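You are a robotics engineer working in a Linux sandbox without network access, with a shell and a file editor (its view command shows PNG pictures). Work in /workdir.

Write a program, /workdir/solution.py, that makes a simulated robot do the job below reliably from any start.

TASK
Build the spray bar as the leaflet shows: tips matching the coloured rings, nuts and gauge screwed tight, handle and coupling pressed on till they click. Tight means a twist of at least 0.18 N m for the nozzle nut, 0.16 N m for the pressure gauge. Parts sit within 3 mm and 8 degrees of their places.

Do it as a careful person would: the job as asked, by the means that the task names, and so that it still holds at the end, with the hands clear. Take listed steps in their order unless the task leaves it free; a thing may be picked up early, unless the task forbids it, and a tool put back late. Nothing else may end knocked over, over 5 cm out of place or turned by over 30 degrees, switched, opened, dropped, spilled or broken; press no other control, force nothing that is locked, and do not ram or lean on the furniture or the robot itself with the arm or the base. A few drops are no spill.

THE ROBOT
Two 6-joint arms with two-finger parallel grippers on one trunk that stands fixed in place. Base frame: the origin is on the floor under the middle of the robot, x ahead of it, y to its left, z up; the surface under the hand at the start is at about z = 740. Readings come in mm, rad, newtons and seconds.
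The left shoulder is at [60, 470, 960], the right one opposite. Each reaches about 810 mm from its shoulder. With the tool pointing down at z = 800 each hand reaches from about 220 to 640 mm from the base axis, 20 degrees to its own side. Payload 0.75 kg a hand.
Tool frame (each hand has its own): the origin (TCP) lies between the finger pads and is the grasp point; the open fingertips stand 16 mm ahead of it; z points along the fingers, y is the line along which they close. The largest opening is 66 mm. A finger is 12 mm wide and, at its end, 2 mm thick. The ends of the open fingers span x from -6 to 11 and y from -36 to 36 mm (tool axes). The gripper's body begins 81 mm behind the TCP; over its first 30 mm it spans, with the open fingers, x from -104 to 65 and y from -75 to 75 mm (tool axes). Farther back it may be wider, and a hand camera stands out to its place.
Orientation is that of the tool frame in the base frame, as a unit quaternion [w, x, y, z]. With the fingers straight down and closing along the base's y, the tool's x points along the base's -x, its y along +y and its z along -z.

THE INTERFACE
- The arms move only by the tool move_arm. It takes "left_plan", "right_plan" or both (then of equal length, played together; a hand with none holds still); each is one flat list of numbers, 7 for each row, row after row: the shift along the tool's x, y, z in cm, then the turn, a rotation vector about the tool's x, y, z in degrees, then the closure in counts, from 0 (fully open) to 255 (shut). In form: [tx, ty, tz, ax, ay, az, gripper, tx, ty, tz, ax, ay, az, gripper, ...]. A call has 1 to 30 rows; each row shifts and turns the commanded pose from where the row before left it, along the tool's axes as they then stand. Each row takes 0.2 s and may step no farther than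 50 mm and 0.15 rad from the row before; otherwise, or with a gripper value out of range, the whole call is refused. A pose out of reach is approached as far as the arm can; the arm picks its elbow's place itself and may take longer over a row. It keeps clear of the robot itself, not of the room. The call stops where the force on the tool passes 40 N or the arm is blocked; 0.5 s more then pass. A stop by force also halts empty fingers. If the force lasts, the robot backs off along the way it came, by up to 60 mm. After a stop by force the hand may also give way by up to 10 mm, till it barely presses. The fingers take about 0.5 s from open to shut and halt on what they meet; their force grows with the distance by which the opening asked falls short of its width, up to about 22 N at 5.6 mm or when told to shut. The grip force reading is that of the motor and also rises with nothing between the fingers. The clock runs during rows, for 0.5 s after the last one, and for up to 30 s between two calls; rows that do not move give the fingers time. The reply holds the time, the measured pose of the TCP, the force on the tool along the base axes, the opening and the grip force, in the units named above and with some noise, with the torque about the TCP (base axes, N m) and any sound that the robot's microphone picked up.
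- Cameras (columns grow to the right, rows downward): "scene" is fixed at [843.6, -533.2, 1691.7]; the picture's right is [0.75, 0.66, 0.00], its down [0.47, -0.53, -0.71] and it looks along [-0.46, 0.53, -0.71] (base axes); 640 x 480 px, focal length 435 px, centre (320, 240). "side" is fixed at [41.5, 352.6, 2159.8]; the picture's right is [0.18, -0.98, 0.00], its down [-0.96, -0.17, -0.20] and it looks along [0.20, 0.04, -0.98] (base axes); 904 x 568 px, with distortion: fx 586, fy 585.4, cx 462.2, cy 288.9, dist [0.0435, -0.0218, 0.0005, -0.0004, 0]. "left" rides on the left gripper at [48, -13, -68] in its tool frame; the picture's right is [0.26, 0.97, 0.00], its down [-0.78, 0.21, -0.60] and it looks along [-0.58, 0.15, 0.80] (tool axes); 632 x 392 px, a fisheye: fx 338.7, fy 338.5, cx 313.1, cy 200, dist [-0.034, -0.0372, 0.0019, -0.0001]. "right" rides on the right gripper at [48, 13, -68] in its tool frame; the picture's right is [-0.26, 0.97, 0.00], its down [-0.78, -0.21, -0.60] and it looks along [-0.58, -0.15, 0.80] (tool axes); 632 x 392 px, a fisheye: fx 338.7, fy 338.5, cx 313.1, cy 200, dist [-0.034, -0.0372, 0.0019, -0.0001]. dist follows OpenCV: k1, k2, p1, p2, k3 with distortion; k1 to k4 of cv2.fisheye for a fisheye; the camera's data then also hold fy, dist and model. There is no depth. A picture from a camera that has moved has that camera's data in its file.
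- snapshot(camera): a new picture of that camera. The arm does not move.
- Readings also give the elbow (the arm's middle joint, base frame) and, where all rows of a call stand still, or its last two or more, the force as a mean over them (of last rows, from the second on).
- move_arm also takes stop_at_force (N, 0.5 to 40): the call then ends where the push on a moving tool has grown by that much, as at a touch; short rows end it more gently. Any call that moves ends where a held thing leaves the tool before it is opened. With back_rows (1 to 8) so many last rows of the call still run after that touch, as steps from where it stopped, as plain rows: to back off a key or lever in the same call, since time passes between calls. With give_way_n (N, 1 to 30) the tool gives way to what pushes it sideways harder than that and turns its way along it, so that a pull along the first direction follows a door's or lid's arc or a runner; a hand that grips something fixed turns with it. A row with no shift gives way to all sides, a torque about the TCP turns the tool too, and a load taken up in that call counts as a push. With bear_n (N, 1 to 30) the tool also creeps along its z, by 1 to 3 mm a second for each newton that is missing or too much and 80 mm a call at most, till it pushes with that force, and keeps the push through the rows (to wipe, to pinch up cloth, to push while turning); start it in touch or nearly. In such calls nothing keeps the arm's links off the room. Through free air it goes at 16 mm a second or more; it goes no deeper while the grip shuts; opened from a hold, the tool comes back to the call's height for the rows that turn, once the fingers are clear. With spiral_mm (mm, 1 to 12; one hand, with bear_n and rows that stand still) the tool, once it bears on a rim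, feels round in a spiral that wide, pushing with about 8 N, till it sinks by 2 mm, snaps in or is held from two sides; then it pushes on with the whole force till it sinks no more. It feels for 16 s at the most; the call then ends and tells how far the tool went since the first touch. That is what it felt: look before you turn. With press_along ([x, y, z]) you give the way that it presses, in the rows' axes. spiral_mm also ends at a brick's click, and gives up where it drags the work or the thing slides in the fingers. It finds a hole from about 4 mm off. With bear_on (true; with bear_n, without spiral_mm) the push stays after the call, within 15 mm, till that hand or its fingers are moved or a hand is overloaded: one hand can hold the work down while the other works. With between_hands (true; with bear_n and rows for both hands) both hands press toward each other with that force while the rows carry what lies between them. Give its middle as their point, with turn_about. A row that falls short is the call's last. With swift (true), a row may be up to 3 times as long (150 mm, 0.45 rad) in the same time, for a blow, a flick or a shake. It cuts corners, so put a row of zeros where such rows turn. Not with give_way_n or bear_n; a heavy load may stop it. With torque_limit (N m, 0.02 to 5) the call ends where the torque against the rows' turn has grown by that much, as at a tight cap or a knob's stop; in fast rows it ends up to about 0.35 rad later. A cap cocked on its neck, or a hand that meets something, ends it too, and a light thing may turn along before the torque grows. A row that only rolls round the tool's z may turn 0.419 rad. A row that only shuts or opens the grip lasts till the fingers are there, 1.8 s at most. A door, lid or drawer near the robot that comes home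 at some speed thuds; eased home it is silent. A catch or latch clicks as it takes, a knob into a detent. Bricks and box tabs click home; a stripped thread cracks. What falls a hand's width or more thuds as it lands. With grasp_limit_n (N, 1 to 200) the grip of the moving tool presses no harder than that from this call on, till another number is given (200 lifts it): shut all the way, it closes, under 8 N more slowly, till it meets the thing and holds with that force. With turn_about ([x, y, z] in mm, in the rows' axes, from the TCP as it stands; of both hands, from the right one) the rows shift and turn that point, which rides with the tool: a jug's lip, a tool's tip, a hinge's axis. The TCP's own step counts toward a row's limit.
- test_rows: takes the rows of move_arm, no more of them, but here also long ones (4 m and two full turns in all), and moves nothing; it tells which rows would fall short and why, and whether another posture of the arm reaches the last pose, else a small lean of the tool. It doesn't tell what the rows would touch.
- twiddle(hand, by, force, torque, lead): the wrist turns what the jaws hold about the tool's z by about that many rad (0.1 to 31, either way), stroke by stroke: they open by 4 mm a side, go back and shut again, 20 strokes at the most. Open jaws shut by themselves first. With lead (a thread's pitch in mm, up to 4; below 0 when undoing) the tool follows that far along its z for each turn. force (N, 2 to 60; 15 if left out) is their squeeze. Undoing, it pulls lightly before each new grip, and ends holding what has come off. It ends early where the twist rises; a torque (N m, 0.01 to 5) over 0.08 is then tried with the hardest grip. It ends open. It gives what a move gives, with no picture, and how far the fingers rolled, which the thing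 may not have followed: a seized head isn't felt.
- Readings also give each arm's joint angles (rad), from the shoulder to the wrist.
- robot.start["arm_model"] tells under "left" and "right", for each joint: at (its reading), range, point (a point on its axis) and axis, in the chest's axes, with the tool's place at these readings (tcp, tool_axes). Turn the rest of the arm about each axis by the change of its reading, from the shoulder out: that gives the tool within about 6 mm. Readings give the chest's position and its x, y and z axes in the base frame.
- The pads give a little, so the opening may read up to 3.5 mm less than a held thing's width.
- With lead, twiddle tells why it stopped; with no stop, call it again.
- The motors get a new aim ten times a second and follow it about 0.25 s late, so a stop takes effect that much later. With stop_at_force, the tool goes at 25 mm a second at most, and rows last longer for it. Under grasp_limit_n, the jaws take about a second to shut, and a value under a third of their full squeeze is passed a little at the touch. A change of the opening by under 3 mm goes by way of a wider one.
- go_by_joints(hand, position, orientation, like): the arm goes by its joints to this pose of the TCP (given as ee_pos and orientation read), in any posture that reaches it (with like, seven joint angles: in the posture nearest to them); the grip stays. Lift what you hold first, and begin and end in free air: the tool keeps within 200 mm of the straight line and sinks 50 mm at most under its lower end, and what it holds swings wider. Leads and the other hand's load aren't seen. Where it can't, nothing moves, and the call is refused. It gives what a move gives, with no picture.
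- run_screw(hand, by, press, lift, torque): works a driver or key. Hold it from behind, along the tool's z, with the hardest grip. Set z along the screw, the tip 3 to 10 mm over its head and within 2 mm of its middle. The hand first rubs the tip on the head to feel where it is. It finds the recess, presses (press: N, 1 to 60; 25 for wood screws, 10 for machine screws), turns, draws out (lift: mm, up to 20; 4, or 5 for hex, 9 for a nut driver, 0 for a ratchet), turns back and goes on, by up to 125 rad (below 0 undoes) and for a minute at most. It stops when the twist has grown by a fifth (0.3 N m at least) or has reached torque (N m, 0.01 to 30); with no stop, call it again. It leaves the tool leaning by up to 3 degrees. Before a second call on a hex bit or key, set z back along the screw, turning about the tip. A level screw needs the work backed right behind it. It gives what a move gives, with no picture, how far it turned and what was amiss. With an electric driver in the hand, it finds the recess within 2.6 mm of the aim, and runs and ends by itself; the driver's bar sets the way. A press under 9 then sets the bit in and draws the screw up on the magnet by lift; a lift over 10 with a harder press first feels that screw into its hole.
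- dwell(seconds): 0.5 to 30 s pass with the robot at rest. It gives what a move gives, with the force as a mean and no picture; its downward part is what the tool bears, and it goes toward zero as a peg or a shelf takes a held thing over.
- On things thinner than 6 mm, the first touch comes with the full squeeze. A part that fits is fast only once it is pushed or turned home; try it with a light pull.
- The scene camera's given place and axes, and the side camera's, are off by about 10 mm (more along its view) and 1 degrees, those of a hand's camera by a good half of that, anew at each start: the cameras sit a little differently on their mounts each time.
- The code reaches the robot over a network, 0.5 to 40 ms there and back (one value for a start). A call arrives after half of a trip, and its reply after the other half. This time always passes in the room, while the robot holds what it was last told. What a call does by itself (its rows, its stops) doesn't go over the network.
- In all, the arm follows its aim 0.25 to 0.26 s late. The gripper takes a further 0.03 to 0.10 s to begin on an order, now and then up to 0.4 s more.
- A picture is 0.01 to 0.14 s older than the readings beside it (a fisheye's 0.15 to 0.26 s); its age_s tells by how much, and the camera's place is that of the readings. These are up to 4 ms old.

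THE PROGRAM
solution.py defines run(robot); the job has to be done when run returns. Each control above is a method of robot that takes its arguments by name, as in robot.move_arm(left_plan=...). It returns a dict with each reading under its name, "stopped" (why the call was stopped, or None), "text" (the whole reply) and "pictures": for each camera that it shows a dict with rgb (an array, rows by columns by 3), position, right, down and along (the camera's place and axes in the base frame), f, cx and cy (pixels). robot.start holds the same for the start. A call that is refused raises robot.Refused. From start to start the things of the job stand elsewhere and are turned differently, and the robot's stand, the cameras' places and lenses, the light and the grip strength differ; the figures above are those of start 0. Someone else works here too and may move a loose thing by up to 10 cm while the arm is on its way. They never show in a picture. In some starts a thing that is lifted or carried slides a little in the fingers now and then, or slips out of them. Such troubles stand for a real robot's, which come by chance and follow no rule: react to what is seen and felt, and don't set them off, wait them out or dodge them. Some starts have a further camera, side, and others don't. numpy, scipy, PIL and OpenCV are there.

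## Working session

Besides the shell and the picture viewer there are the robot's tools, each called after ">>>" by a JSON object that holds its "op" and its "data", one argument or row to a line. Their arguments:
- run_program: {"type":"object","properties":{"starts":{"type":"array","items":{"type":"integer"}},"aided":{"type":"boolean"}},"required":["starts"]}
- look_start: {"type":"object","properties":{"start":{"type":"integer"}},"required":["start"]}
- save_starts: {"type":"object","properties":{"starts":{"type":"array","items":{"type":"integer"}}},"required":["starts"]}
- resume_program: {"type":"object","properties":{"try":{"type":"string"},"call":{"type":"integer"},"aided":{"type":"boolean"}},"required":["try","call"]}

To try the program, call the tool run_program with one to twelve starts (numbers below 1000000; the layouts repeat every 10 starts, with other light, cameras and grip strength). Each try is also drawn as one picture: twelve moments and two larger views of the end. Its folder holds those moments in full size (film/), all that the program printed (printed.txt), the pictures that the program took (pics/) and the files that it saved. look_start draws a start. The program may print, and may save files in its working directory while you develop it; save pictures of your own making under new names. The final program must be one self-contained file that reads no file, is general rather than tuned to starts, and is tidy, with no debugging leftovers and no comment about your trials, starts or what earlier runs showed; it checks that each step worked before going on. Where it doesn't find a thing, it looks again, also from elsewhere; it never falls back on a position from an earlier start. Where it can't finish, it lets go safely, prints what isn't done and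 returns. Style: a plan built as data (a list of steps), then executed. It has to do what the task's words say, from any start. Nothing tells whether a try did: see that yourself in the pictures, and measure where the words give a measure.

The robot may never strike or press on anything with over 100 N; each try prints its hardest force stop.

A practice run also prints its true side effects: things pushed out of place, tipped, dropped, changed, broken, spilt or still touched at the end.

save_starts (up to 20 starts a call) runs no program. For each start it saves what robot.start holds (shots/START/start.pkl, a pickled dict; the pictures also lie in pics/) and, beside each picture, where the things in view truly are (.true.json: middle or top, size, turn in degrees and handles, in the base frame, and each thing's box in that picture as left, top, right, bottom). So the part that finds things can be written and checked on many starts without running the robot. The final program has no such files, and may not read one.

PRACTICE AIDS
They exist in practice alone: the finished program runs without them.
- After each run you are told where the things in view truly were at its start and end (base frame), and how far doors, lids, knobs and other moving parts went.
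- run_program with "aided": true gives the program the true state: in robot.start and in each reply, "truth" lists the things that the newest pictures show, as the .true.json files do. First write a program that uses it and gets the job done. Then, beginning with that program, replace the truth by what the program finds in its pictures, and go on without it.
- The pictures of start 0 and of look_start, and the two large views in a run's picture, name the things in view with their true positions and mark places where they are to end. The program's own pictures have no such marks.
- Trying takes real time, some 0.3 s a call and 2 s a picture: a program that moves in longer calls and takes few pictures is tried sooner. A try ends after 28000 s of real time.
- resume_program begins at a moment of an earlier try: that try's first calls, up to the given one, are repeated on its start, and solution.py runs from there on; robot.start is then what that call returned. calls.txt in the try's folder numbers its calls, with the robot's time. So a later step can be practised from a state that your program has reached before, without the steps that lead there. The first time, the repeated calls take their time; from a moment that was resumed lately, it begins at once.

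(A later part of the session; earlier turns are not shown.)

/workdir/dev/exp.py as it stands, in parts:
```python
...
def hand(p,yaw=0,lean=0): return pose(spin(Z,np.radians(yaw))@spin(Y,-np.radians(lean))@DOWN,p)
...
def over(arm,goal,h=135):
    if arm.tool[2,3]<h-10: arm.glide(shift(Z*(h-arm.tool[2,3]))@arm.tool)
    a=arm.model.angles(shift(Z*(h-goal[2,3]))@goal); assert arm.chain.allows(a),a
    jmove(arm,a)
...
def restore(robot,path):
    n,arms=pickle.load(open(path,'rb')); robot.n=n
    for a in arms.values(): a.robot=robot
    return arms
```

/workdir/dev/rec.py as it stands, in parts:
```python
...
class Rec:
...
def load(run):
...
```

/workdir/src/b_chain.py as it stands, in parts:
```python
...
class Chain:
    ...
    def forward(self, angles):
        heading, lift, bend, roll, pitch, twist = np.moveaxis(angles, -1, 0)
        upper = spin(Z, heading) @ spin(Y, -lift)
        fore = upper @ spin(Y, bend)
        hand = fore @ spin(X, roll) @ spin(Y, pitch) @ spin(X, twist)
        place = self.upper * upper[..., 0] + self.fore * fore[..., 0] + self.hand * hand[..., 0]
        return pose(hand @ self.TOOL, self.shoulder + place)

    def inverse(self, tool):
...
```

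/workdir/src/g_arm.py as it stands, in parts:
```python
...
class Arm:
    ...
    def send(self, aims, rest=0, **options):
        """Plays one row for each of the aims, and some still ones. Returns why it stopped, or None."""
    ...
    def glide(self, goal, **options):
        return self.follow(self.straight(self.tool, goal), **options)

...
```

```bash
cd /workdir; cat src/f_calibration.py src/g_arm.py; cat dev/rec.py dev/lib.py dev/exp.py; cat solution.py
```

```text
# ---------------------------------------------------------------- where a hand truly is

class Calibration:
    """Learns from pictures of the board where the hand is in the board's frame at given angles."""

    SPREAD = np.r_[30, 30, 8, np.radians([0.8, 0.8, 4]),        # the arm's foot
                   np.radians([0.5, 2, 2, 2, 2, 2]),            # the joints' zeros
                   0.4, 0.4, 0.4, np.radians([0.3, 0.3, 0.3]),  # the camera's seat
                   np.radians([0.4, 0.4, 0.2])]                 # sag under the arm's weight

    def __init__(self, chain, mount):
        self.chain, self.mount = chain, mount
        self.foot = shift(chain.shoulder - Z * MAT_HEIGHT)
        self.errors = np.zeros(len(self.SPREAD))
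        self.covariance = np.diag(self.SPREAD ** 2)
        self.sightings = []
        self.tweak = np.eye(4)

    def _parts(self, errors):
        before = nudged(self.foot, errors[:6]) @ shift(-self.chain.shoulder)
        return before, nudged(self.mount, errors[12:18])

    def _offsets(self, angles, errors):
        offsets = errors[6:12] + 0 * angles
        offsets[..., [1, 2, 4]] += errors[18:] * self.chain.loads(angles)
        return offsets

    def _camera(self, angles, errors):
        before, after = self._parts(errors)
        return before @ self.chain.forward(angles + self._offsets(angles, errors)) @ after

    def camera(self, angles):
        return self.tweak @ self._camera(angles, self.errors)

    def tool(self, angles):
        return self.camera(angles) @ inv(self.mount)

    def angles(self, tool):
        before, after = self._parts(self.errors)
        angles = self.chain.inverse(inv(self.tweak @ before) @ tool @ self.mount @ inv(after))
        return angles - self._offsets(angles - self._offsets(angles, self.errors), self.errors)

    def _wobble(self, angles):
        """The covariance, about the board's origin, of what the model leaves unexplained."""
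        carry = np.eye(6)
        carry[:3, 3:] = np.cross(np.eye(3), self.tool(angles)[:3, 3])
        return carry @ inv(trust(0.25, 0.06)) @ carry.T

    def doubt(self, angles):
        """The covariance of the board's frame as a picture from these angles will show it."""
        back = inv(self._camera(angles, self.errors))
        rate = slope(lambda e: gap(self._camera(angles, e) @ back, np.eye(4)), self.errors)[1]
        return rate @ self.covariance @ rate.T + self._wobble(angles)

    def learn(self, view, board):
        """Takes in the board's frame as fitted in a view, and makes the model true near that view."""
        if not self.sightings:
            heading = np.arctan2(board.frame[1, 0], board.frame[0, 0])
            self.foot = inv(pose(spin(Z, heading), board.frame[:3, 3] * [1, 1, 0])) @ self.foot
        axes = np.kron(np.eye(2), board.frame[:3, :3])
        own = axes.T @ board.knowledge @ axes + trust(1e3, 1e3)
        seen, wobble = inv(view.frame) @ board.frame, self._wobble(view.angles)
        self.sightings.append((view.angles, seen, np.linalg.cholesky(inv(inv(own) + wobble)).T))
        angles, seens, roots = map(np.array, zip(*self.sightings))

        def misses(errors):
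            return np.einsum("nij,nj->ni", roots, gap(self._camera(angles, errors) @ seens, np.eye(4)))

        for _ in range(2 if len(angles) > 4 else 5):
            miss, rate = slope(misses, self.errors, 1e-6)
            weight = 1 / (1 + np.sum(miss ** 2, 1) / 40)
            weight /= weight.max()
            self.covariance = inv(np.einsum("n,nij,nik->jk", weight, rate, rate) + np.diag(self.SPREAD ** -2.0))
            self.errors = self.errors - self.covariance @ (
                np.einsum("n,nij,ni->j", weight, rate, miss) + self.errors / self.SPREAD ** 2)
        rest = gap(self._camera(view.angles, self.errors) @ seen, np.eye(4))
        self.tweak = inv(nudged(np.eye(4), np.linalg.solve(own + inv(wobble), own @ rest)))

    def place(self, view, board_shape, others=()):
        """Gives the view its camera's frame. Tells whether the board was seen in it."""
        self.tweak = np.eye(4)
        view.frame = self.camera(view.angles)
        fit = Fit(np.eye(4))
        if self.sightings:
            fit = fit_edges([(view, board_shape)], np.eye(4), inv(4 * self.doubt(view.angles)),
                            (6, 4, 3, 2, 1.5), others)
        if fit.score < 0.45 and len(self.sightings) < 6:
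            fit = find_board(view)
        seen = fit.score >= 0.45 and fit.count >= (40 if len(self.sightings) > 3 else 150)
        if seen:
            self.learn(view, fit)
            view.frame = self.camera(view.angles)
        view.board = fit
        return seen
# ---------------------------------------------------------------- moving one arm

class Arm:
    """Drives a soft arm in the board's frame, taking up the slack that friction leaves in each joint."""

    SLACK = np.array([2.0, 15.0, 8.0, 3.2, 3.6, 2.8]) / 1000     # half of each joint's dead band
    SAG = np.array([0.0, -17.0, 6.0, 0.0, 0.0, 0.0]) / 1000

    def __init__(self, robot, side):
        self.robot, self.side = robot, side
        self.chain = Chain(robot.start, side)
        self.model = None
        self.closure = 0.0
        self.slack = self.SLACK.copy()
        self._read(robot.start)
        self._forget_aim()

    @property
    def tool(self):
        return self.model.tool(self.angles)

    def _read(self, reply):
        self.reply = reply
        self.angles = self.chain.read(reply, self.side)
        self.opening = reply[self.side + "_width"]

    def _forget_aim(self):
        self.way, self.offset = np.zeros(6), np.zeros(6)
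        self.aim = self.angles - self._lag(self.angles, self.way)

    def _load(self, angles):
        load = np.ones_like(angles)
        load[..., 1] = self.chain.loads(angles)[..., 0].clip(0.3)
        return load

    def _lag(self, angles, way):
        """How far joints that last moved this way come to rest from their aim."""
        return self.offset + (self.SAG - way * self.slack) * self._load(angles)

    def look(self):
        picture = self.robot.snapshot(camera=self.side)["pictures"][self.side]
        return View(picture, self.angles, self.opening)

    def send(self, aims, rest=0, **options):
        """Plays one row for each of the aims, and some still ones. Returns why it stopped, or None."""
        frames = self.chain.forward(np.array([self.aim, *aims] + [aims[-1]] * rest))
        steps = gap(inv(frames[:-1]) @ frames[1:], np.eye(4))
        rows = np.column_stack([steps[:, :3] / 10, np.degrees(steps[:, 3:]), np.full(len(steps), self.closure)])
        for chunk in np.array_split(rows, -(-len(rows) // 30)):
            self._read(self.robot.move_arm(**{self.side + "_plan": chunk.round(5).ravel().tolist()}, **options))
            if self.reply["stopped"]:
                self._forget_aim()
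                return self.reply["stopped"]
        self.aim = aims[-1]
        return None

    def follow(self, path, pace=1.0, rest=0, free=True, **options):
        """Goes through a dense list of angles and slows down at its end; pace 1 is about 220 mm a second."""
        start, before = self.angles, self.way
        path = np.vstack([start, path])
        moves = np.diff(path, axis=0)
        moving = np.ptp(path, axis=0) > 2e-4
        ways = [np.sign(moves[np.argmax(np.abs(moves) > 2e-5, 0), range(6)])]
        for move in moves:
            ways.append(np.where(np.abs(move) > 2e-5, np.sign(move), ways[-1]))
        aims = np.where(moving, path - self._lag(path, np.array(ways)), self.aim)
        frames = self.chain.forward(aims)
        steps = gap(frames[1:], frames[:-1])
        length = np.r_[0, np.cumsum(np.maximum(norm(steps[:, :3], axis=1) / 46, norm(steps[:, 3:], axis=1) / 0.138))]
        shares = np.r_[np.ones(int(length[-1] / pace + 0.2)), 0.6, 0.25]
        times = np.r_[0, np.cumsum(shares)] / shares.sum() * length[-1]
        rows = np.column_stack([np.interp(times, length, aim) for aim in aims.T])
        stopped = self.send(rows, rest, **options)
        if not stopped:
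            self.way = np.where(moving, ways[-1], before)
            if free:
                surprise = (self.angles - self.aim - self._lag(self.angles, self.way)) * moving
                turned = (self.way * before < 0) & (np.abs(self.angles - start) > 0.001) & (length[-1] < 1)
                change = -0.3 * turned * self.way * surprise / self._load(self.angles)
                self.slack = np.clip(self.slack + change, 0.4 * self.SLACK, 1.8 * self.SLACK)
                self.offset += (self.angles - self.aim - self._lag(self.angles, self.way)) * moving
        return stopped

    def straight(self, start, goal):
        step = gap(goal, start)
        return self.model.angles(line(start, goal, 2 + int(norm(step[:3]) / 4 + norm(step[3:]) / 0.03)))

    def glide(self, goal, **options):
        return self.follow(self.straight(self.tool, goal), **options)

    def miss(self, goal, point):
        """How far a point on the tool is from where it would be with the tool at the goal."""
        return gap(self.tool @ shift(point), goal @ shift(point))

    def settle(self, goal, point, tolerance, tries=5):
        """Corrects what is left with as few joints as will do. Tells whether the hand is within tolerance."""
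        for _ in range(tries):
            miss, rate = slope(lambda a: gap(self.model.tool(a) @ shift(point), goal @ shift(point)) / tolerance,
                               self.angles)
            if np.abs(miss).max() < 1:
                return True
            choices = []
            for used in list(itertools.product((0, 1), repeat=6))[1:]:
                step = np.linalg.lstsq(rate * used, -miss, rcond=1e-9)[0] * used
                risk = np.where(step * self.way > 0, 0.0006, 0.3 * self.slack + 0.0006) * used
                choices.append((np.sum((miss + rate @ step) ** 2) + np.sum((rate * risk) ** 2), step))
            if self.follow([self.angles + min(choices, key=lambda choice: choice[0])[1]]):
                break
        return np.abs(self.miss(goal, point) / tolerance).max() < 1

    def open_to(self, width):
        self.closure = float(np.clip(255 * (1 - width / 66), 0, 255))

    def grip(self, width, **options):
        self.open_to(width)
        return self.send([self.aim], **options)
"""Development only: records every call and reply."""
import pickle, time, numpy as np
class Rec:
    def __init__(s, robot):
        s.r=robot; s.start=robot.start; s.Refused=robot.Refused; s.n=0
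        s.f=open('log.pkl','wb'); s.dump('start',{},robot.start)
    def dump(s,name,kw,r):
        pickle.dump((s.n,name,kw,r),s.f); s.f.flush()
    def note(s,name,data):
        s.dump('note',{'name':name},data)
    def __getattr__(s,name):
        def call(**kw):
            r=getattr(s.r,name)(**kw); s.n+=1; s.dump(name,kw,r); return r
        return call
def load(run):
    import glob
    if isinstance(run,int): run=glob.glob(f'/workdir/runs/{run:03d}_*')[0]
    out=[]
    with open(run+'/log.pkl','rb') as f:
        while True:
            try: out.append(pickle.load(f))
            except (EOFError,pickle.UnpicklingError): break
    return out
"""Development only: loads the source files into one namespace."""
import glob as _g
for _f in ['/workdir/src/_head.py']+sorted(_g.glob('/workdir/src/[a-z]_*.py')):
    exec(compile(open(_f).read(),_f,'exec'),globals())
np.set_printoptions(precision=2,suppress=True,linewidth=200)
from lib import *
from rec import Rec
import pickle
def given_mount(arm,st):
    p=st['pictures'][arm.side]
    return inv(arm.chain.forward(arm.chain.read(st,arm.side)))@pose(nearest_rotation(np.transpose([p['right'],p['down'],p['along']])),p['position'])
def hand(p,yaw=0,lean=0): return pose(spin(Z,np.radians(yaw))@spin(Y,-np.radians(lean))@DOWN,p)
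def jmove(arm,a,**k):
    n=2+int(np.abs(a-arm.angles).max()/0.02); return arm.follow(np.linspace(arm.angles,a,n+1)[1:],**k)
def setup(robot,arm,other):
    s=1 if arm.side=='left' else -1; vs=[]
    for p,yaw,lean,w in (((290,s*150,980),0,0,66),((350,s*200,910),-s*60,10,50),((400,s*170,900),s*20,20,36),((430,s*260,930),-s*110,-10,66)):
        arm.open_to(w); jmove(arm,arm.chain.inverse(hand(p,yaw,lean)),rest=2); vs.append(arm.look())
    M,sc=find_mount(vs,given_mount(arm,robot.start)); arm.model=Calibration(arm.chain,M); print('mount',sc,M[:3,3])
    for v in vs: v.mask_fingers(M); print(arm.model.place(v,BOARD),'%.2f'%v.board.score,v.board.count)
def park(arm):
    s=1 if arm.side=='left' else -1
    if arm.model and arm.tool[2,3]<140: arm.glide(shift(Z*(150-arm.tool[2,3]))@arm.tool)
    jmove(arm,arm.chain.inverse(hand((340,s*450,950))))
def see(arm,others=(),note=None):
    v=arm.look(); v.mask_fingers(arm.model.mount); b=arm.tool; ok=arm.model.place(v,BOARD,others); print('  see',arm.robot.n,ok,'%.2f'%v.board.score,v.board.count,gap(arm.tool,b)[:3])
    arm.robot.note('view',(v.frame,note)); return v
def rep(arm,t):
    r=arm.reply; h=arm.side
    print(t,'n',arm.robot.n,'t',r['time'],'tool',arm.tool[:3,3],'w',arm.opening,'gf',r[h+'_gripper_force'],'F',r[h+'_force'],'T',r[h+'_torque'],'lag',(arm.angles-arm.aim)*1000,r['stopped'],[l for l in r['text'].split('\n') if not l.startswith(('left','right','time','chest'))])
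TOL=np.r_[0.4,0.4,1.5,np.radians([1.5,1.5,3])]
def precise(arm,goal,point,tol=TOL):
    for i in range(6):
        m=arm.miss(goal,point); print('    miss',m[:3],np.degrees(m[3:]),'way',arm.way,'slack',arm.slack*1000)
        if np.abs(m/tol).max()<1: break
        arm.settle(goal,point,tol,1)
def over(arm,goal,h=135):
    if arm.tool[2,3]<h-10: arm.glide(shift(Z*(h-arm.tool[2,3]))@arm.tool)
    a=arm.model.angles(shift(Z*(h-goal[2,3]))@goal); assert arm.chain.allows(a),a
    jmove(arm,a)
def pick(arm,shape,xy,tipz,width,yaw,lean=0,z=0,padx=3.5,turn=0):
    P=pose(spin(Z,turn),(*xy,z)); pad=np.array([padx,0,16]); G=lambda P:hand(P[:3,3]+Z*tipz,yaw,lean)@shift(-pad)
    arm.open_to(min(66,width+24)); over(arm,G(P)); arm.glide(shift(Z*35)@G(P),rest=2,pace=.6); v=see(arm)
    f=fit_edges([(v,shape)],P,trust((5,5,.3),(1,1,5)),(10,8,6,4,3,2,1.5)); print('  part',f.frame[:3,3],'%.2f'%f.score); P=f.frame
    arm.glide(shift(Z*14)@G(P),pace=.3); precise(arm,shift(Z*14)@G(P),pad,TOL*[2,2,2,1,1,1]); arm.glide(G(P),pace=.15); print('   at grip',arm.miss(G(P),pad)[:3])
    arm.grip(0); rep(arm,'gripped'); held=inv(arm.tool)@P
    arm.glide(shift(Z*45)@arm.tool,pace=.5,rest=2); rep(arm,'lifted')
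    return inhand(arm,shape,held)
def inhand(arm,shape,held,hide=True):
    v=see(arm,[(shape,arm.tool@held)]); f=fit_edges([(v,shape)],arm.tool@held,trust(2,4),(8,6,4,3,2,1.5)); new=inv(arm.tool)@f.frame
    arm.robot.note('fit',(v.frame,shape,f.frame))
    g=gap(new,held); print('  held',new[:3,3],'change',g[:3],np.degrees(g[3:]),'%.2f'%f.score,f.count); return new
def goal_for(arm,held,seat,yaw,lean=0):
    R=hand((0,0,0),yaw,lean)[:3,:3]; R=swing(R@held[:3,2],Z)@R
    return pose(R,np.array(seat)-R@held[:3,3])
def hover(arm,shape,held,top,yaw,lean=0,gapz=3):
    G=goal_for(arm,held,top,yaw,lean); over(arm,G,G[2,3]+45); arm.glide(shift(Z*18)@G,pace=.4,rest=2)
    held=inhand(arm,shape,held); G=goal_for(arm,held,top,yaw,lean)
    arm.glide(shift(Z*gapz)@G,pace=.15); precise(arm,shift(Z*gapz)@G,held[:3,3]); return G,held
def down(arm,G,held,depths):
    for d in depths:
        arm.glide(shift(-Z*d)@G,pace=.1,free=False); rep(arm,'  down %g: %s'%(d,arm.miss(G,held[:3,3])[:3]))
def leave(arm,width,h=35):
    arm.grip(min(66,width+14)); arm.glide(shift(Z*h)@arm.tool,pace=.3,rest=2); rep(arm,'left'); return see(arm)
def keep(arms,name):
    rb=arms['left'].robot
    for a in arms.values(): a.robot=None
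    pickle.dump((rb.n,arms),open(name+'.pkl','wb')); print('CHECKPOINT',name,rb.n)
    for a in arms.values(): a.robot=rb
def restore(robot,path):
    n,arms=pickle.load(open(path,'rb')); robot.n=n
    for a in arms.values(): a.robot=robot
    return arms
import sys; sys.path.insert(0,'/workdir/dev')
from exp import *
def run(robot):
    robot=Rec(robot); arms={h:Arm(robot,h) for h in('left','right')}; L,R=arms.values()
    for a in (L,R):
        T=a.chain.forward(a.angles); print('start lag',(a.angles-a.chain.inverse(pose(DOWN,T[:3,3]+8*Z)))*1000)
    park(R); setup(robot,L,R); park(L); setup(robot,R,L); keep(arms,'c0')
    held=pick(R,STRAINER_SHAPE,(-187,31),25.5,19,45)
    G,held=hover(R,STRAINER_SHAPE,held,(0,-70,78),35)
    down(R,G,held,(4,12,21,25)); leave(R,19); keep(arms,'c1')
    held=pick(R,TIP_SHAPE,(92,-133),10.5,13,30)
    G,held=hover(R,TIP_SHAPE,held,(0,-70,87),35)
    down(R,G,held,(2,5,8)); leave(R,13); keep(arms,'c2')
```

```bash
cd /workdir; cat dev/tools.py dev/lagshow.py; cat runs/007_start0/printed.txt | cut -c1-260 | head -90; ls v | tail -40; python3 - <<'E'
import pickle
s=pickle.load(open('shots/0/start.pkl','rb'))
print(s.keys()); print(s['text'][:1500]); print(s['arm_model']['right'])
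E
```

```text
from lib import *
from rec import load
from PIL import Image, ImageDraw
import pickle,time,sys
def nominal_mount(st,h):
    ch=Chain(st,h); p=st['pictures'][h]
    return inv(ch.forward(ch.read(st,h)))@pose(nearest_rotation(np.transpose([p['right'],p['down'],p['along']])),p['position'])
def logviews(run):
    L=load('/workdir/runs/'+run); st=L[0][3]; out=[]; ch={h:Chain(st,h) for h in('left','right')}; last=st
    for n,name,kw,r in L:
        if isinstance(r,dict) and 'left_ee_pos' in r: last=r
        if name=='snapshot' and kw['camera'] in ch:
            h=kw['camera']; v=View(r['pictures'][h],ch[h].read(last,h),last[h+'_width']); v.h=h; v.n=n
            v.frame=ch[h].forward(v.angles)@nominal_mount(st,h); out.append(v)
    return out,st
def draw(v,items=(),s=1.5,mask=False,text=None,crop=None,gamma=1):
    im=v.rgb.copy() if gamma==1 else np.uint8(255*(v.rgb/255.)**gamma)
    im=cv2.resize(im,None,fx=s,fy=s,interpolation=cv2.INTER_CUBIC)
    if mask:
        cs,_=cv2.findContours(cv2.resize(v.free,None,fx=s,fy=s,interpolation=cv2.INTER_NEAREST),cv2.RETR_LIST,cv2.CHAIN_APPROX_NONE); cv2.drawContours(im,cs,-1,(0,255,255),1)
    for shape,T in items:
        eye=apply(inv(T),v.eye); e=shape.outline(eye); e=e[~shape.covers(eye,e[:,:3])]; P=apply(T,e[:,:3])
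        if v.free is not None: P=P[v.shows(P)]
        for u,w in (v.pixels(P)+.5)*s-.5: cv2.circle(im,(int(round(u)),int(round(w))),1,(255,0,255),-1)
    if crop is not None:
        P,r=crop; u,w=(v.pixels(np.array(P,float))+.5)*s; im=np.array(Image.fromarray(im).crop((int(u-r*s),int(w-r*s),int(u-r*s)+int(2*r*s),int(w-r*s)+int(2*r*s))))
    if text: cv2.putText(im,text,(4,14),0,0.45,(0,255,255),1,cv2.LINE_AA)
    return im
def save(ims,cols,name='a'):
    h=max(i.shape[0] for i in ims); w=max(i.shape[1] for i in ims); W=np.zeros((h*((len(ims)+cols-1)//cols),w*cols,3),np.uint8)
    for k,i in enumerate(ims): W[k//cols*h:k//cols*h+i.shape[0],k%cols*w:k%cols*w+i.shape[1]]=i
    Image.fromarray(W).save(f'/workdir/v/{name}.png')
def calibrate(runs,verbose=False):
    V=[]
    for run in runs:
        v,st=logviews(run); V+=v
    cal={}
    for h in('left','right'):
        vs=[v for v in V if v.h==h]; pick={round(v.opening):v for v in vs if v.opening>30}
        M,sc=find_mount(list(pick.values()),nominal_mount(st,h)); c=cal[h]=Calibration(Chain(st,h),M)
        for v in vs:
            v.mask_fingers(M); t=time.time(); c.tweak=np.eye(4); pred=c.tool(v.angles); v.ok=c.place(v,BOARD)
            g=gap(c.tool(v.angles),pred)
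            if verbose: print(h,v.n,v.ok,'%.2f %4d'%(v.board.score,v.board.count),g[:3],np.degrees(g[3:]),'%.2f'%(time.time()-t))
        if verbose: print(c.errors[:3],np.degrees(c.errors[3:12]),c.errors[12:15],np.degrees(c.errors[15:]),inv(c._parts(c.errors)[0])[:3,3])
        for v in vs:
            c.tweak=np.eye(4); v.frame=c.camera(v.angles); n=len(c.sightings)
            if v.ok: c.place(v,BOARD); del c.sightings[n:]
    return V,cal
def cached(name='t5.pkl'):
    V,cal=pickle.load(open('/workdir/dev/'+name,'rb'))
    for v in V: v.image=cv2.GaussianBlur(v.rgb.astype(np.float32),(0,0),0.5)
    return V,cal
def best_views(V,P,n=8):
    P=np.array(P,float); c=[v for v in V if v.ok and v.shows(P+np.array([[0,0,0],[12,0,0],[-12,0,0],[0,12,0],[0,-12,0.]])).all() and not BOARD.covers(v.eye,P[None])[0]]
    return sorted(c,key=lambda v:norm(v.eye-P))[:n]
def ortho_view(v,P,r=40,res=0.25,gamma=.7):
    """picture resampled on the vertical plane through P that faces the camera"""
    P=np.array(P,float); side=unit(np.cross(Z,v.eye-P)); s=np.arange(-r,r,res)
    G=P+s[None,:,None]*side-s[:,None,None]*Z
    im=np.uint8(255*(sample(v.image,v.pixels(G),cv2.INTER_CUBIC).clip(0,255)/255)**gamma).copy()
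    for k in range(-r,r,10): i=int((k+r)/res); cv2.line(im,(i,0),(i,6),(0,255,255)); cv2.line(im,(0,i),(6,i),(0,255,255))
    cv2.putText(im,'%d el%.0f d%.0f'%(v.n,np.degrees(np.arcsin(unit(v.eye-P)[2])),norm(v.eye-P)),(10,20),0,.45,(0,255,255))
    return im
from scipy.optimize import least_squares
from scipy.spatial import cKDTree
def fit_dims(vs,build,p,fixed=(),reaches=(6,5,4,3,2,2,1.5),others=()):
    p=dict(p); keys=[k for k in p if k not in fixed]
    def proj(v,shape,T,vis=False):
        eye=apply(inv(T),v.eye); e=shape.outline(eye)
        if vis:
            e=e[~shape.covers(eye,e[:,:3])]; e=e[v.shows(apply(T,e[:,:3]))]
            for o in others: e=e[~o.covers(v.eye,apply(T,e[:,:3]),0.)]
        P=apply(T,e[:,:3]); uv=v.pixels(P); return P,uv,unit(v.pixels(P+.05*e[:,3:]@T[:3,:3].T)-uv)@[[0,1],[-1,0]]
    for R in reaches:
        sh,T=build(p); ms=[]
        for v in vs:
            P,uv,n=proj(v,sh,T,True); o,w=v.find_edges(uv,n,R); ms.append((P,uv+n*o[:,None],w))
        def res(x):
            sh,T=build({**p,**{k:p[k]+d for k,d in zip(keys,x)}}); r=[]
            for v,(P,m,w) in zip(vs,ms):
                Q,uv,n=proj(v,sh,T); i=cKDTree(Q).query(P)[1]; r.append(((uv[i]-m)*n[i]).sum(1)*np.sqrt(w))
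            return np.r_[np.concatenate(r),x*.5]
        x=np.zeros(len(keys))
        for _ in range(2):
            r,J=slope(res,x,1e-3); J[np.abs(J).max(1)>30]=0; W=1/(1+(r/(.3*R))**2); x=x-np.linalg.solve(J.T*W@J,J.T*W@r)
        for k,d in zip(keys,x): p[k]+=d
    print({k:round(float(v),2) for k,v in p.items()},'med %.2f'%np.median(np.abs(r)))
    return p,build(p)
def closeups(vs,shape,T,P,r,n=5,px=280):
    out=[]
    for v in vs[:n]:
        rp=r/norm(v.eye-P)*338; out.append(draw(v,[(shape,T)],s=px/2/rp,crop=(P,rp),gamma=.7)[:px,:px])
    return out+[np.zeros((9,9,3),np.uint8)]*(n-len(out))
from tools import *
run,h,n0,n1=sys.argv[1],sys.argv[2],int(sys.argv[3]),int(sys.argv[4])
L=load('/workdir/runs/'+run); st=L[0][3]; ch=Chain(st,h); a=ch.read(st,h); cmd=pose(DOWN,ch.forward(a)[:3,3]+8*Z); np.set_printoptions(precision=1,floatmode='fixed',formatter={'float':'{:6.1f}'.format})
for n,name,kw,r in L[1:]:
    if name!='move_arm' or h+'_plan' not in kw: continue
    c0=ch.inverse(cmd); rows=np.reshape(kw[h+'_plan'],(-1,7))
    for row in rows: cmd=cmd@pose(rot(np.radians(row[3:6])),row[:3]*10)
    q=ch.read(r,h); c=ch.inverse(cmd)
    if n0<=n<=n1: print(n,len(rows),'dc',(c-c0)*1000,'dq',(q-a)*1000,'lag',(q-c)*1000,'mm',gap(ch.forward(q),cmd)[:3],'b%.2f'%q[2])
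    a=q
start lag [ 0.34 -8.92 13.62 -0.76 -7.4   4.34]
start lag [ -0.63 -14.5    5.6    1.39  -4.89  -4.78]
mount 0.8839991681723615 [ 50.95 -15.1  -72.12]
True 0.77 434
True 0.67 542
True 0.74 191
True 0.67 454
mount 0.8689804701604998 [ 47.11  17.88 -73.55]
True 0.73 713
True 0.66 613
True 0.72 351
True 0.66 763
CHECKPOINT c0 18
  see 21 True 0.81 270 [ 0.06 -0.22  0.07]
  part [-187.11   31.15    0.08] 0.70
    miss [ 1.05 -0.75 -0.83] [-0.07  0.17  0.06] way [ 1. -1.  1. -1. -1.  1.] slack [ 2.   15.    8.    3.92  3.6   4.58]
    miss [ 0.07 -0.92 -2.16] [-0.28  0.13 -0.02] way [ 1. -1.  1. -1. -1.  1.] slack [ 2.   15.    8.    3.92  3.6   4.58]
    miss [-0.98  0.09 -2.84] [-0.36 -0.22 -0.05] way [ 1. -1.  1. -1. -1.  1.] slack [ 2.   15.    8.    3.92  3.6   4.58]
    miss [ 0.57 -0.36 -2.85] [-0.47 -0.62  0.32] way [ 1. -1.  1. -1. -1.  1.] slack [ 2.   15.    8.    3.92  3.6   4.58]
   at grip [ 0.85  0.55 -0.49]
gripped n 27 t 47.4 tool [-184.25   34.85   40.88] w 18.1 gf 21.8 F [0.9, 3.5, 7.3] T [-0.39, 0.15, 0.04] lag [ 1.51 -4.85 -2.76  0.71  3.85 -2.63] None []
lifted n 28 t 49.3 tool [-183.3    33.8    83.66] w 18.1 gf 21.7 F [-0.6, -0.3, -7.3] T [0.27, -0.12, 0.0] lag [  1.46 -32.32  14.7   -3.17  -3.66  -2.09] None []
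  see 29 True 0.80 241 [-0.37 -0.06 -0.35]
  held [ 3.72 -0.42 39.79] change [-1.    0.33 -0.99] [ 1.08 -2.34 -0.  ] 0.47 45
  see 33 True 0.71 543 [-0.21 -0.39  0.89]
  held [ 4.9  -1.17 40.1 ] change [ 1.18 -0.74  0.31] [1.16 2.89 0.09] 0.55 45
    miss [-1.17  1.37 -0.94] [-0.11  0.4   0.  ] way [-1.  1.  1.  1. -1. -1.] slack [ 1.73 18.46  9.53  1.28  2.87  3.75]
    miss [-0.95  0.   -0.29] [-0.19  0.11 -0.17] way [-1.  1.  1. -1. -1.  1.] slack [ 1.73 18.46  9.53  2.39  2.87  3.45]
    miss [ 0.53 -1.04 -0.41] [-0.43 -0.29  0.39] way [-1.  1.  1. -1. -1. -1.] slack [ 1.73 18.46  9.53  2.39  2.87  2.06]
    miss [ 0.49  1.27 -0.52] [ 0.28 -0.33 -0.09] way [-1.  1.  1.  1. -1.  1.] slack [ 1.73 18.46  9.53  1.28  2.87  2.2 ]
    miss [-1.77 -2.08 -2.89] [-0.28 -0.03 -0.32] way [-1.  1.  1. -1. -1.  1.] slack [ 1.73 18.46  9.53  1.28  2.87  2.2 ]
    miss [-0.95 -0.55 -2.1 ] [ 0.11 -0.36 -0.19] way [-1.  1.  1.  1. -1. -1.] slack [ 1.73 18.46  9.53  1.45  2.87  2.96]
  down 4: [2.76 1.64 0.61] n 41 t 64.0 tool [  6.   -66.49 118.85] w 18.1 gf 21.8 F [-9.8, -6.4, 4.0] T [-0.18, 0.16, 0.02] lag [ 3.18  0.05 13.25 -1.8  -1.91 -5.36] None []
  down 12: [5.31 3.35 0.1 ] n 42 t 65.7 tool [  8.2  -65.38 118.4 ] w 17.8 gf 21.8 F [0.3, 0.9, 14.9] T [-0.32, 0.2, 0.01] lag [-0.21 12.31 -9.6   2.75  4.19 -3.22] None []
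  down 21: [ 8.94  5.82 -2.72] n 43 t 67.6 tool [ 11.21 -63.42 115.62] w 18.1 gf 21.6 F [0.8, -1.0, 17.5] T [0.06, -0.02, -0.01] lag [ -4.14  22.09 -13.13   5.73  -2.29  -1.18] None []
  down 25: [ 7.01  5.28 -7.48] n 44 t 69.7 tool [  9.56 -63.69 110.84] w 17.8 gf 22.2 F [-6.1, -4.3, 17.6] T [0.12, -0.13, -0.01] lag [ -2.61  20.3  -14.08   5.41   0.59  -1.7 ] None []
left n 46 t 73.4 tool [  8.35 -65.66 149.13] w 32.8 gf 0.0 F [1.0, 0.2, -7.0] T [0.17, -0.25, -0.01] lag [ -1.96  16.61 108.81  11.7  -99.34 -13.39] None []
  see 47 True 0.71 408 [-0.02 -0.02 -0.39]
CHECKPOINT c1 47
  see 50 False 0.00 0 [0.21 0.18 0.06]
  part [  92.71 -132.91    0.12] 0.52
    miss [0.92 2.68 0.5 ] [-0.04  0.38  0.73] way [-1. -1.  1.  1. -1. -1.] slack [ 0.8   6.   14.4   1.28  2.87  1.81]
    miss [-0.76  0.53 -3.64] [-0.47  0.49  0.02] way [-1. -1.  1. -1. -1.  1.] slack [ 0.8   6.   14.4   2.36  2.87  2.04]
    miss [ 0.44 -1.25 -6.28] [-0.79 -0.03 -0.1 ] way [-1.  1.  1. -1. -1.  1.] slack [ 0.8   6.   14.4   2.36  2.87  2.04]
    miss [-2.19 -0.56 -5.67] [-0.36  0.21 -0.08] way [-1.  1.  1.  1. -1. -1.] slack [ 0.8   6.   14.4   1.6   2.87  2.34]
    miss [-0.85 -0.79 -0.54] [-0.29 -0.42  0.02] way [-1.  1.  1. -1. -1. -1.] slack [ 0.8   6.   14.4   1.28  2.87  2.34]
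    miss [0.92 1.01 0.35] [ 0.15 -0.83  0.02] way [-1.  1.  1.  1. -1. -1.] slack [ 0.8   6.   14.4   1.28  2.87  2.34]
   at grip [ 8.73  6.1  16.25]
gripped n 59 t 87.8 tool [ 104.55 -124.88   42.86] w 0.0 gf 17.0 F [-13.5, -6.1, 1.6] T [0.02, -0.2, 0.0] lag [ -0.72  31.74  83.41  14.94 -86.14  -3.24] None []
lifted n 60 t 89.7 tool [ 100.85 -127.71   82.63] w 0.0 gf 17.6 F [1.1, 1.2, -6.6] T [0.08, -0.3, 0.0] lag [  -2.05   18.79  124.63   14.94 -107.43   -4.73] None []
  see 61 False 0.00 0 [0. 0. 0.]
  held [14.56 -2.12 43.41] change [-1.53 -1.13  1.32] [ 2.53 -4.71 -0.16] 0.15 54
  see 65 True 0.71 674 [ 0.   -0.28  0.37]
  held [15.   -1.4  43.68] change [0.44 0.72 0.28] [ 0.41 -0.06  0.01] 0.08 54
    miss [ 0.78  0.73 -0.32] [ 0.02  0.11 -0.05] way [-1. -1.  1.  1. -1. -1.] slack [ 0.8   8.84 10.67  1.28  6.48  1.21]
    miss [-0.13 -0.25 -1.82] [-0.15  0.43  0.37] way [-1. -1.  1.  1. -1. -1.] slack [ 0.8   8.84 10.67  1.28  6.48  1.21]
    miss [-0.21 -0.22 -1.86] [-0.19  0.46  0.13] way [-1. -1.  1.  1. -1.  1.] slack [ 0.8   8.84 10.67  1.28  6.48  2.41]
    miss [-0.25 -0.18 -1.95] [-0.21  0.47 -0.11] way [-1. -1.  1.  1. -1.  1.] slack [ 0.8   8.84 10.67  1.28  6.48  2.41]
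    miss [-0.13 -0.16 -2.18] [-0.2   0.44 -0.12] way [-1. -1.  1.  1. -1.  1.] slack [ 0.8   8.84 10.67  1.28  6.48  2.41]
    miss [-0.25  0.01 -2.48] [-0.23  0.47 -0.38] way [-1. -1.  1.  1. -1.  1.] slack [ 0.8   8.84 10.67  1.28  6.48  2.41]
  down 2: [ 1.38 -1.11 -2.87] n 73 t 104.1 tool [ 16.18 -62.19 126.99] w 0.0 gf 17.9 F [13.7, 10.9, 0.6] T [-0.22, 0.17, 0.09] lag [ -3.42  25.52  97.05   6.09 -91.38  -6.66] None []
  down 5: [ 1.93 -0.68 -3.4 ] n 74 t 105.2 tool [ 16.57 -61.87 126.54] w 0.0 gf 17.5 F [10.1, 7.2, 1.3] T [-0.24, 0.24, 0.04] lag [ -3.39  29.67  95.85   3.51 -90.44  -2.41] None []
  down 8: [ 3.08  0.18 -4.6 ] n 75 t 106.5 tool [ 17.48 -61.17 125.45] w 0.0 gf 17.3 F [2.1, 1.5, 4.2] T [-0.19, 0.26, 0.02] lag [ -3.37  48.5   94.11   3.59 -92.54  -3.82] None []
left n 77 t 109.8 tool [ 15.54 -63.92 157.55] w 27.1 gf 0.0 F [1.1, 0.3, -6.9] T [0.15, -0.32, 0.06] lag [  -1.6    37.91  147.39    7.97 -117.59   -8.69] None []
  see 78 True 0.72 571 [-0.22  0.03 -0.37]
CHECKPOINT c2 78
a.png
b.png
c.png
d.png
sheet0.png
sheet1.png
sheet2.png
dict_keys(['stopped', 'text', 'time', 'left_ee_pos', 'left_orientation', 'left_force', 'left_torque', 'left_width', 'left_gripper_force', 'left_joint angles', 'left_elbow', 'right_ee_pos', 'right_orientation', 'right_force', 'right_torque', 'right_width', 'right_gripper_force', 'right_joint angles', 'right_elbow', 'chest position', 'chest axes', 'pictures', 'arm_model'])
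time: 0.0
left_ee_pos: [331.0, 120.9, 1053.3]
left_orientation: [-0.005, 0.002, 1.0, 0.006]
left_force: [0.5, 0.2, -1.3]
left_torque: [-0.01, -0.02, 0.02]
left_width: 65.9
left_gripper_force: 0.0
left_joint angles: [0.911, 0.302, 0.0, 1.189, 0.002, 1.667, 0.906]
left_elbow: [150.1, 355.1, 1229.2]
right_ee_pos: [329.1, -125.2, 982.7]
right_orientation: [-0.005, -0.002, 1.0, -0.005]
right_force: [-0.9, 0.0, 0.1]
right_torque: [0.03, 0.03, -0.02]
right_width: 65.9
right_gripper_force: 0.0
right_joint angles: [0.908, 0.295, 0.0, 1.433, 0.002, 1.429, 0.902]
right_elbow: [148.8, -356.0, 1229.9]
chest position: [0.0, 0.2, 960.0]
chest axes: [[1.0, -0.0004, 0.0], [0.0004, 1.0, 0.0], [0.0, 0.0, 1.0]]
{'at': [0.90722, 0.29566, 0.0, 1.43309, 0.00192, 1.42855, 0.90268], 'range': [[-3.05433, 3.05433], [-1.81514, 1.22173], [0.0, 0.0], [0.03491, 3.10669], [-3.05433, 3.05433], [-1.8326, 2.19911], [-3.05433, 3.05433]], 'point': [[60.0, -470.0, -48.0], [60.0, -470.0, 0.0], [60.0, -470.0, 0.0], [148.9, -356.2, 269.6], [270.6, -200.6, 238.2], [331.4, -122.8, 222.4], [330.2, -124.0, 117.7]], 'axis': [[0.0, 0.0, 1.0], [-0.7878, 0.6159, 0.0], [0.0, 0.0, 0.0], [-0.7878, 0.6159, 0.0], [0.6082, 0.778, -0.1573], [-0.7876, 0.6162, 0.0019], [-0.0112, -0.0113, -0.9999]], 'slides': [False, False, False, False, False, False, False], 'tcp': [329.3, -125.1, 22.7], 'tool_axes': [[-0.9999, -0.0035, 0.0104], [-0.0036, 0.9999, -0.0112], [-0.0104, -0.0112, -0.9999]]}
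```

View /workdir/start0/pics/000_scene.png

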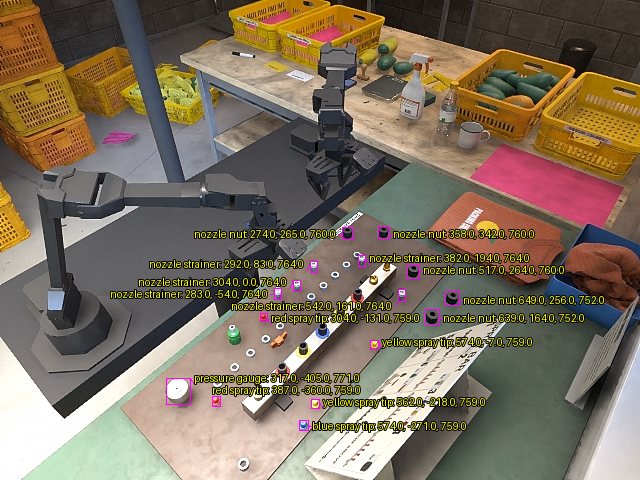

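View /workdir/start0/pics/000_right.png

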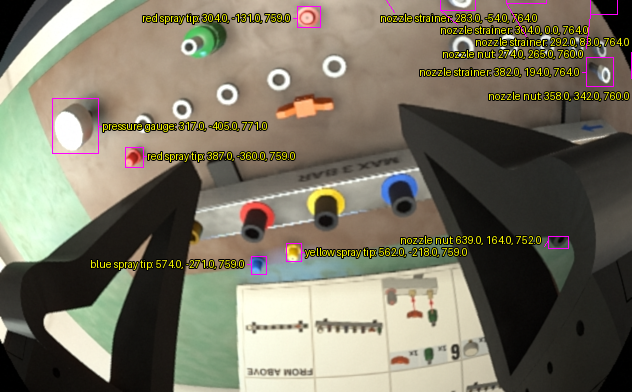

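```bash
cd /workdir/dev; python3 lagshow.py 007_start0 right 19 45; cat ../runs/007_start0/calls.txt | sed -n 20,30p | cut -c1-200
```

```text
19 11 dc [ 495.5 -196.6 -135.4  176.9 -127.2 1580.7] dq [ 492.2 -166.9 -137.1  171.5 -112.5 1577.4] lag [  -0.2   -5.1    8.1   -4.5    5.4   -3.7] mm [  -1.0   -3.9   -4.9] b1.26
20 7 dc [  -4.7  -95.1   81.9    5.1 -157.8   -9.2] dq [  -3.2  -92.6   72.4    9.9 -162.3  -12.0] lag [   1.3   -2.6   -1.3    0.2    0.8   -6.5] mm [  -0.6    0.3   -0.9] b1.33
22 4 dc [   7.7  -41.7    3.4  -11.4  -44.9   14.0] dq [   0.1  -44.5    1.4   -2.6  -43.1    2.5] lag [  -6.3   -5.4   -3.4    9.0    2.5  -18.0] mm [   1.3   -0.8   -1.8] b1.33
23 3 dc [   2.7   -0.0   -0.0    0.0   -0.8    3.7] dq [   2.7   -2.5    0.6   -2.8   -0.3    5.7] lag [  -6.2   -7.9   -2.7    6.2    3.0  -16.0] mm [   1.4   -1.7   -3.1] b1.33
24 3 dc [   1.1   -0.0   -0.0   -0.0   -3.7    0.6] dq [   5.7   -1.5   -0.1   -7.2   -2.9   10.3] lag [  -1.6   -9.4   -2.8   -1.0    3.8   -6.3] mm [   0.3   -1.5   -3.8] b1.33
25 3 dc [  -0.0    0.0    0.0  -14.8   -1.7    1.0] dq [  -0.1   -0.0    0.0   -8.6   -1.5   -1.7] lag [  -1.6   -9.4   -2.8    5.2    4.0   -9.0] mm [  -0.6   -1.1   -3.8] b1.33
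26 4 dc [  -8.7  -24.1    7.3   24.1  -29.3  -17.5] dq [  -5.5  -23.4    2.3   15.9  -28.4  -10.0] lag [   1.6   -8.7   -7.8   -2.9    4.9   -1.6] mm [  -0.0    0.5   -2.3] b1.34
27 1 dc [   0.0    0.0    0.0    0.0    0.0    0.0] dq [  -0.2    0.0    1.0    4.9   -3.8   -5.8] lag [   1.4   -8.7   -6.8    2.0    1.2   -7.4] mm [  -0.5    1.2   -2.5] b1.34
28 7 dc [  -0.5  105.5  -40.9   -4.0  110.9    3.2] dq [  -0.7   78.7  -22.0   -7.8  102.5    3.8] lag [   1.3  -35.5   12.1   -1.8   -7.2   -6.9] mm [  -3.5   -5.9  -20.5] b1.31
30 4 dc [  -0.5  109.2  -99.6   -0.2  209.7   -0.1] dq [  -0.9  110.1  -92.4   -0.9  204.5    5.0] lag [   0.8  -34.6   19.2   -2.5  -12.4   -1.7] mm [  -1.9   -3.9  -22.3] b1.22
31 7 dc [-435.3 -208.3 -318.1   24.8  171.8 -265.6] dq [-431.8 -183.7 -328.6   27.1  182.8 -264.4] lag [   4.3  -10.0    8.7   -0.1   -1.3   -0.6] mm [  -3.2    0.4   -7.8] b0.89
32 6 dc [  -2.3  -26.7   71.4   -9.0  -90.8    6.3] dq [  -5.2  -29.6   50.6   -7.3  -87.4   -0.9] lag [   1.4  -13.0  -12.1    1.6    2.2   -7.7] mm [   0.9    2.0   -3.3] b0.94
34 5 dc [  -3.9   52.0   93.8   25.7 -112.7  -22.4] dq [  -1.7   17.3   86.0   26.1 -104.5  -14.5] lag [   3.6  -47.7  -19.9    1.9   10.3    0.2] mm [  -1.6    1.7  -19.1] b1.03
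35 3 dc [   0.0    1.5   -0.0  -10.5    0.1   10.1] dq [  -0.5    6.0    8.4   -4.2   -5.7    3.6] lag [   3.1  -43.2  -11.4    8.2    4.6   -6.3] mm [  -2.8    1.8  -19.2] b1.04
36 3 dc [  -0.0    0.0    0.0   -2.5   -8.9   -9.4] dq [   0.3    0.4    0.8   -8.0   -3.4   -7.2] lag [   3.4  -42.8  -10.6    2.7   10.1   -4.0] mm [  -3.4    0.3  -19.4] b1.04
37 3 dc [   0.0    1.4   -0.0    9.8   -0.0    8.5] dq [  -0.8    2.0    4.2   10.2  -10.3    3.9] lag [   2.6  -42.3   -6.4    3.1   -0.2   -8.6] mm [  -2.4    0.6  -20.3] b1.04
38 3 dc [  -0.0    3.7   18.3   -5.7    0.0    0.0] dq [  -0.4    2.3   12.3   -4.9   -0.2    5.3] lag [   2.2  -43.7  -12.4    3.8   -0.5   -3.3] mm [  -1.1    1.5  -19.0] b1.06
39 3 dc [   0.0    5.6   -0.1    5.2  -18.3   -4.5] dq [   0.5    2.7    2.1    2.2   -8.0   -2.9] lag [   2.7  -46.5  -10.2    0.8    9.8   -1.8] mm [  -3.2   -0.5  -21.4] b1.06
40 3 dc [   0.0    4.0   -0.1   -0.0   -2.1   -9.0] dq [  -0.6    3.7    0.3    2.6   -1.7  -10.3] lag [   2.0  -46.8   -9.8    3.4   10.3   -3.1] mm [  -3.4   -0.4  -21.7] b1.06
41 4 dc [  -2.3  -50.9  -26.5    0.1    8.4   10.8] dq [  -0.2  -10.2  -11.0   -2.7   -4.6    4.7] lag [   4.2   -6.2    5.7    0.6   -2.7   -9.1] mm [  -2.8    0.8   -4.9] b1.05
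42 6 dc [   0.0  -10.3   28.8    2.8  -25.7   -6.8] dq [  -3.3    1.9    5.7    7.3  -19.5   -4.7] lag [   0.8    6.0  -17.4    5.1    3.5   -7.0] mm [   3.3    4.2    8.3] b1.05
43 7 dc [   3.5  -12.2    9.9   -2.5  -22.0    4.9] dq [  -0.4   -2.5    6.1    0.5  -28.4    6.9] lag [  -3.1   15.7  -21.1    8.1   -2.8   -5.0] mm [   7.0    5.1   14.6] b1.06
44 8 dc [   0.0   -5.6    4.1    0.2   -3.9   -6.4] dq [   1.6   -7.4    3.0   -0.1   -1.0   -6.9] lag [  -1.6   13.9  -22.1    7.8    0.1   -5.5] mm [   6.3    5.5   13.9] b1.06
45 1 dc [   0.0    0.0    0.0    0.0    0.0    0.0] dq [   0.1    0.8    0.1    0.0    0.5    0.1] lag [  -1.5   14.7  -22.0    7.8    0.6   -5.5] mm [   6.2    5.5   14.2] b1.06
20 40.4 s move_arm
21 40.4 s snapshot
22 41.8 s move_arm
23 42.9 s move_arm
24 44.0 s move_arm
25 45.2 s move_arm
26 46.5 s move_arm
27 47.4 s move_arm
28 49.3 s move_arm
29 49.3 s snapshot
30 50.7 s move_arm
```

```bash
cd /workdir; cat > solution.py <<'E'
import sys; sys.path.insert(0,'/workdir/dev')
from exp import *
def run(robot):
    robot=Rec(robot); arms=restore(robot,'/workdir/runs/007_start0/c0.pkl'); L,R=arms.values()
    G=hand((0,-70,125),35); over(R,G,150); R.glide(G,pace=.4)
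    def step(d,n=1):
        T=R.chain.forward(R.aim); T[:3,3]+=d; R.send([R.chain.inverse(T)],rest=n-1)
    for i in range(8): step(0*X)
    for d in (X,-X,Y,-Y,-Z,Z):
        for i in range(14 if d[2]==0 else 10): step(d*(.5 if d[2]==0 else 2.5))
    for i in range(4): step(0*X,5)
    print('done',robot.n)
E
```

```text
(no output)
```

>>> {"op": "resume_program", "data": {
  "try": "007_start0",
  "call": 18
}}

```text
start 0: the program ran to its end; ended at 105 s after 90 calls; force stops 0; side effects: none; picture: runs/008_start0/film.png
truly, at the start (base frame, mm): nozzle strainer middle [283.0, -54.0, 764.0], turned 147.0 degrees; red spray tip middle [304.0, -131.0, 759.0], turned 51.0 degrees; nozzle strainer middle [382.0, 194.0, 764.0], turned -36.0 degrees; yellow spray tip middle [574.0, -7.0, 759.0], turned 126.0 degrees; nozzle strainer middle [304.0, 0.0, 764.0], turned -163.0 degrees; blue spray tip middle [574.0, -271.0, 759.0], turned 57.0 degrees; nozzle strainer middle [542.0, 161.0, 764.0], turned -89.0 degrees; yellow spray tip middle [562.0, -218.0, 759.0], turned 41.0 degrees; nozzle strainer middle [292.0, 83.0, 764.0], turned -167.0 degrees; red spray tip middle [387.0, -360.0, 759.0], turned 129.0 degrees; nozzle nut middle [358.0, 342.0, 760.0], turned -151.0 degrees; nozzle nut middle [517.0, 264.0, 760.0], turned 13.0 degrees; nozzle nut middle [649.0, 256.0, 752.0], turned -41.0 degrees; nozzle nut middle [274.0, 265.0, 760.0], turned -24.0 degrees; nozzle nut middle [639.0, 164.0, 752.0], turned 27.0 degrees; pressure gauge middle [317.0, -405.0, 771.0], turned 141.0 degrees
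truly, at the end (base frame, mm): nozzle strainer middle [283.0, -54.0, 764.0], turned 147.0 degrees; red spray tip middle [304.0, -131.0, 759.0], turned 51.0 degrees; nozzle strainer middle [382.0, 194.0, 764.0], turned -36.0 degrees; yellow spray tip middle [574.0, -7.0, 759.0], turned 126.0 degrees; nozzle strainer middle [304.0, 0.0, 764.0], turned -163.0 degrees; blue spray tip middle [574.0, -271.0, 759.0], turned 57.0 degrees; nozzle strainer middle [542.0, 161.0, 764.0], turned -89.0 degrees; yellow spray tip middle [562.0, -218.0, 759.0], turned 41.0 degrees; nozzle strainer middle [292.0, 83.0, 764.0], turned -167.0 degrees; red spray tip middle [387.0, -360.0, 759.0], turned 129.0 degrees; nozzle nut middle [358.0, 342.0, 760.0], turned -151.0 degrees; nozzle nut middle [517.0, 264.0, 760.0], turned 13.0 degrees; nozzle nut middle [649.0, 256.0, 752.0], turned -41.0 degrees; nozzle nut middle [274.0, 265.0, 760.0], turned -24.0 degrees; nozzle nut middle [639.0, 164.0, 752.0], turned 27.0 degrees; pressure gauge middle [317.0, -405.0, 771.0], turned 141.0 degrees
done 108
```

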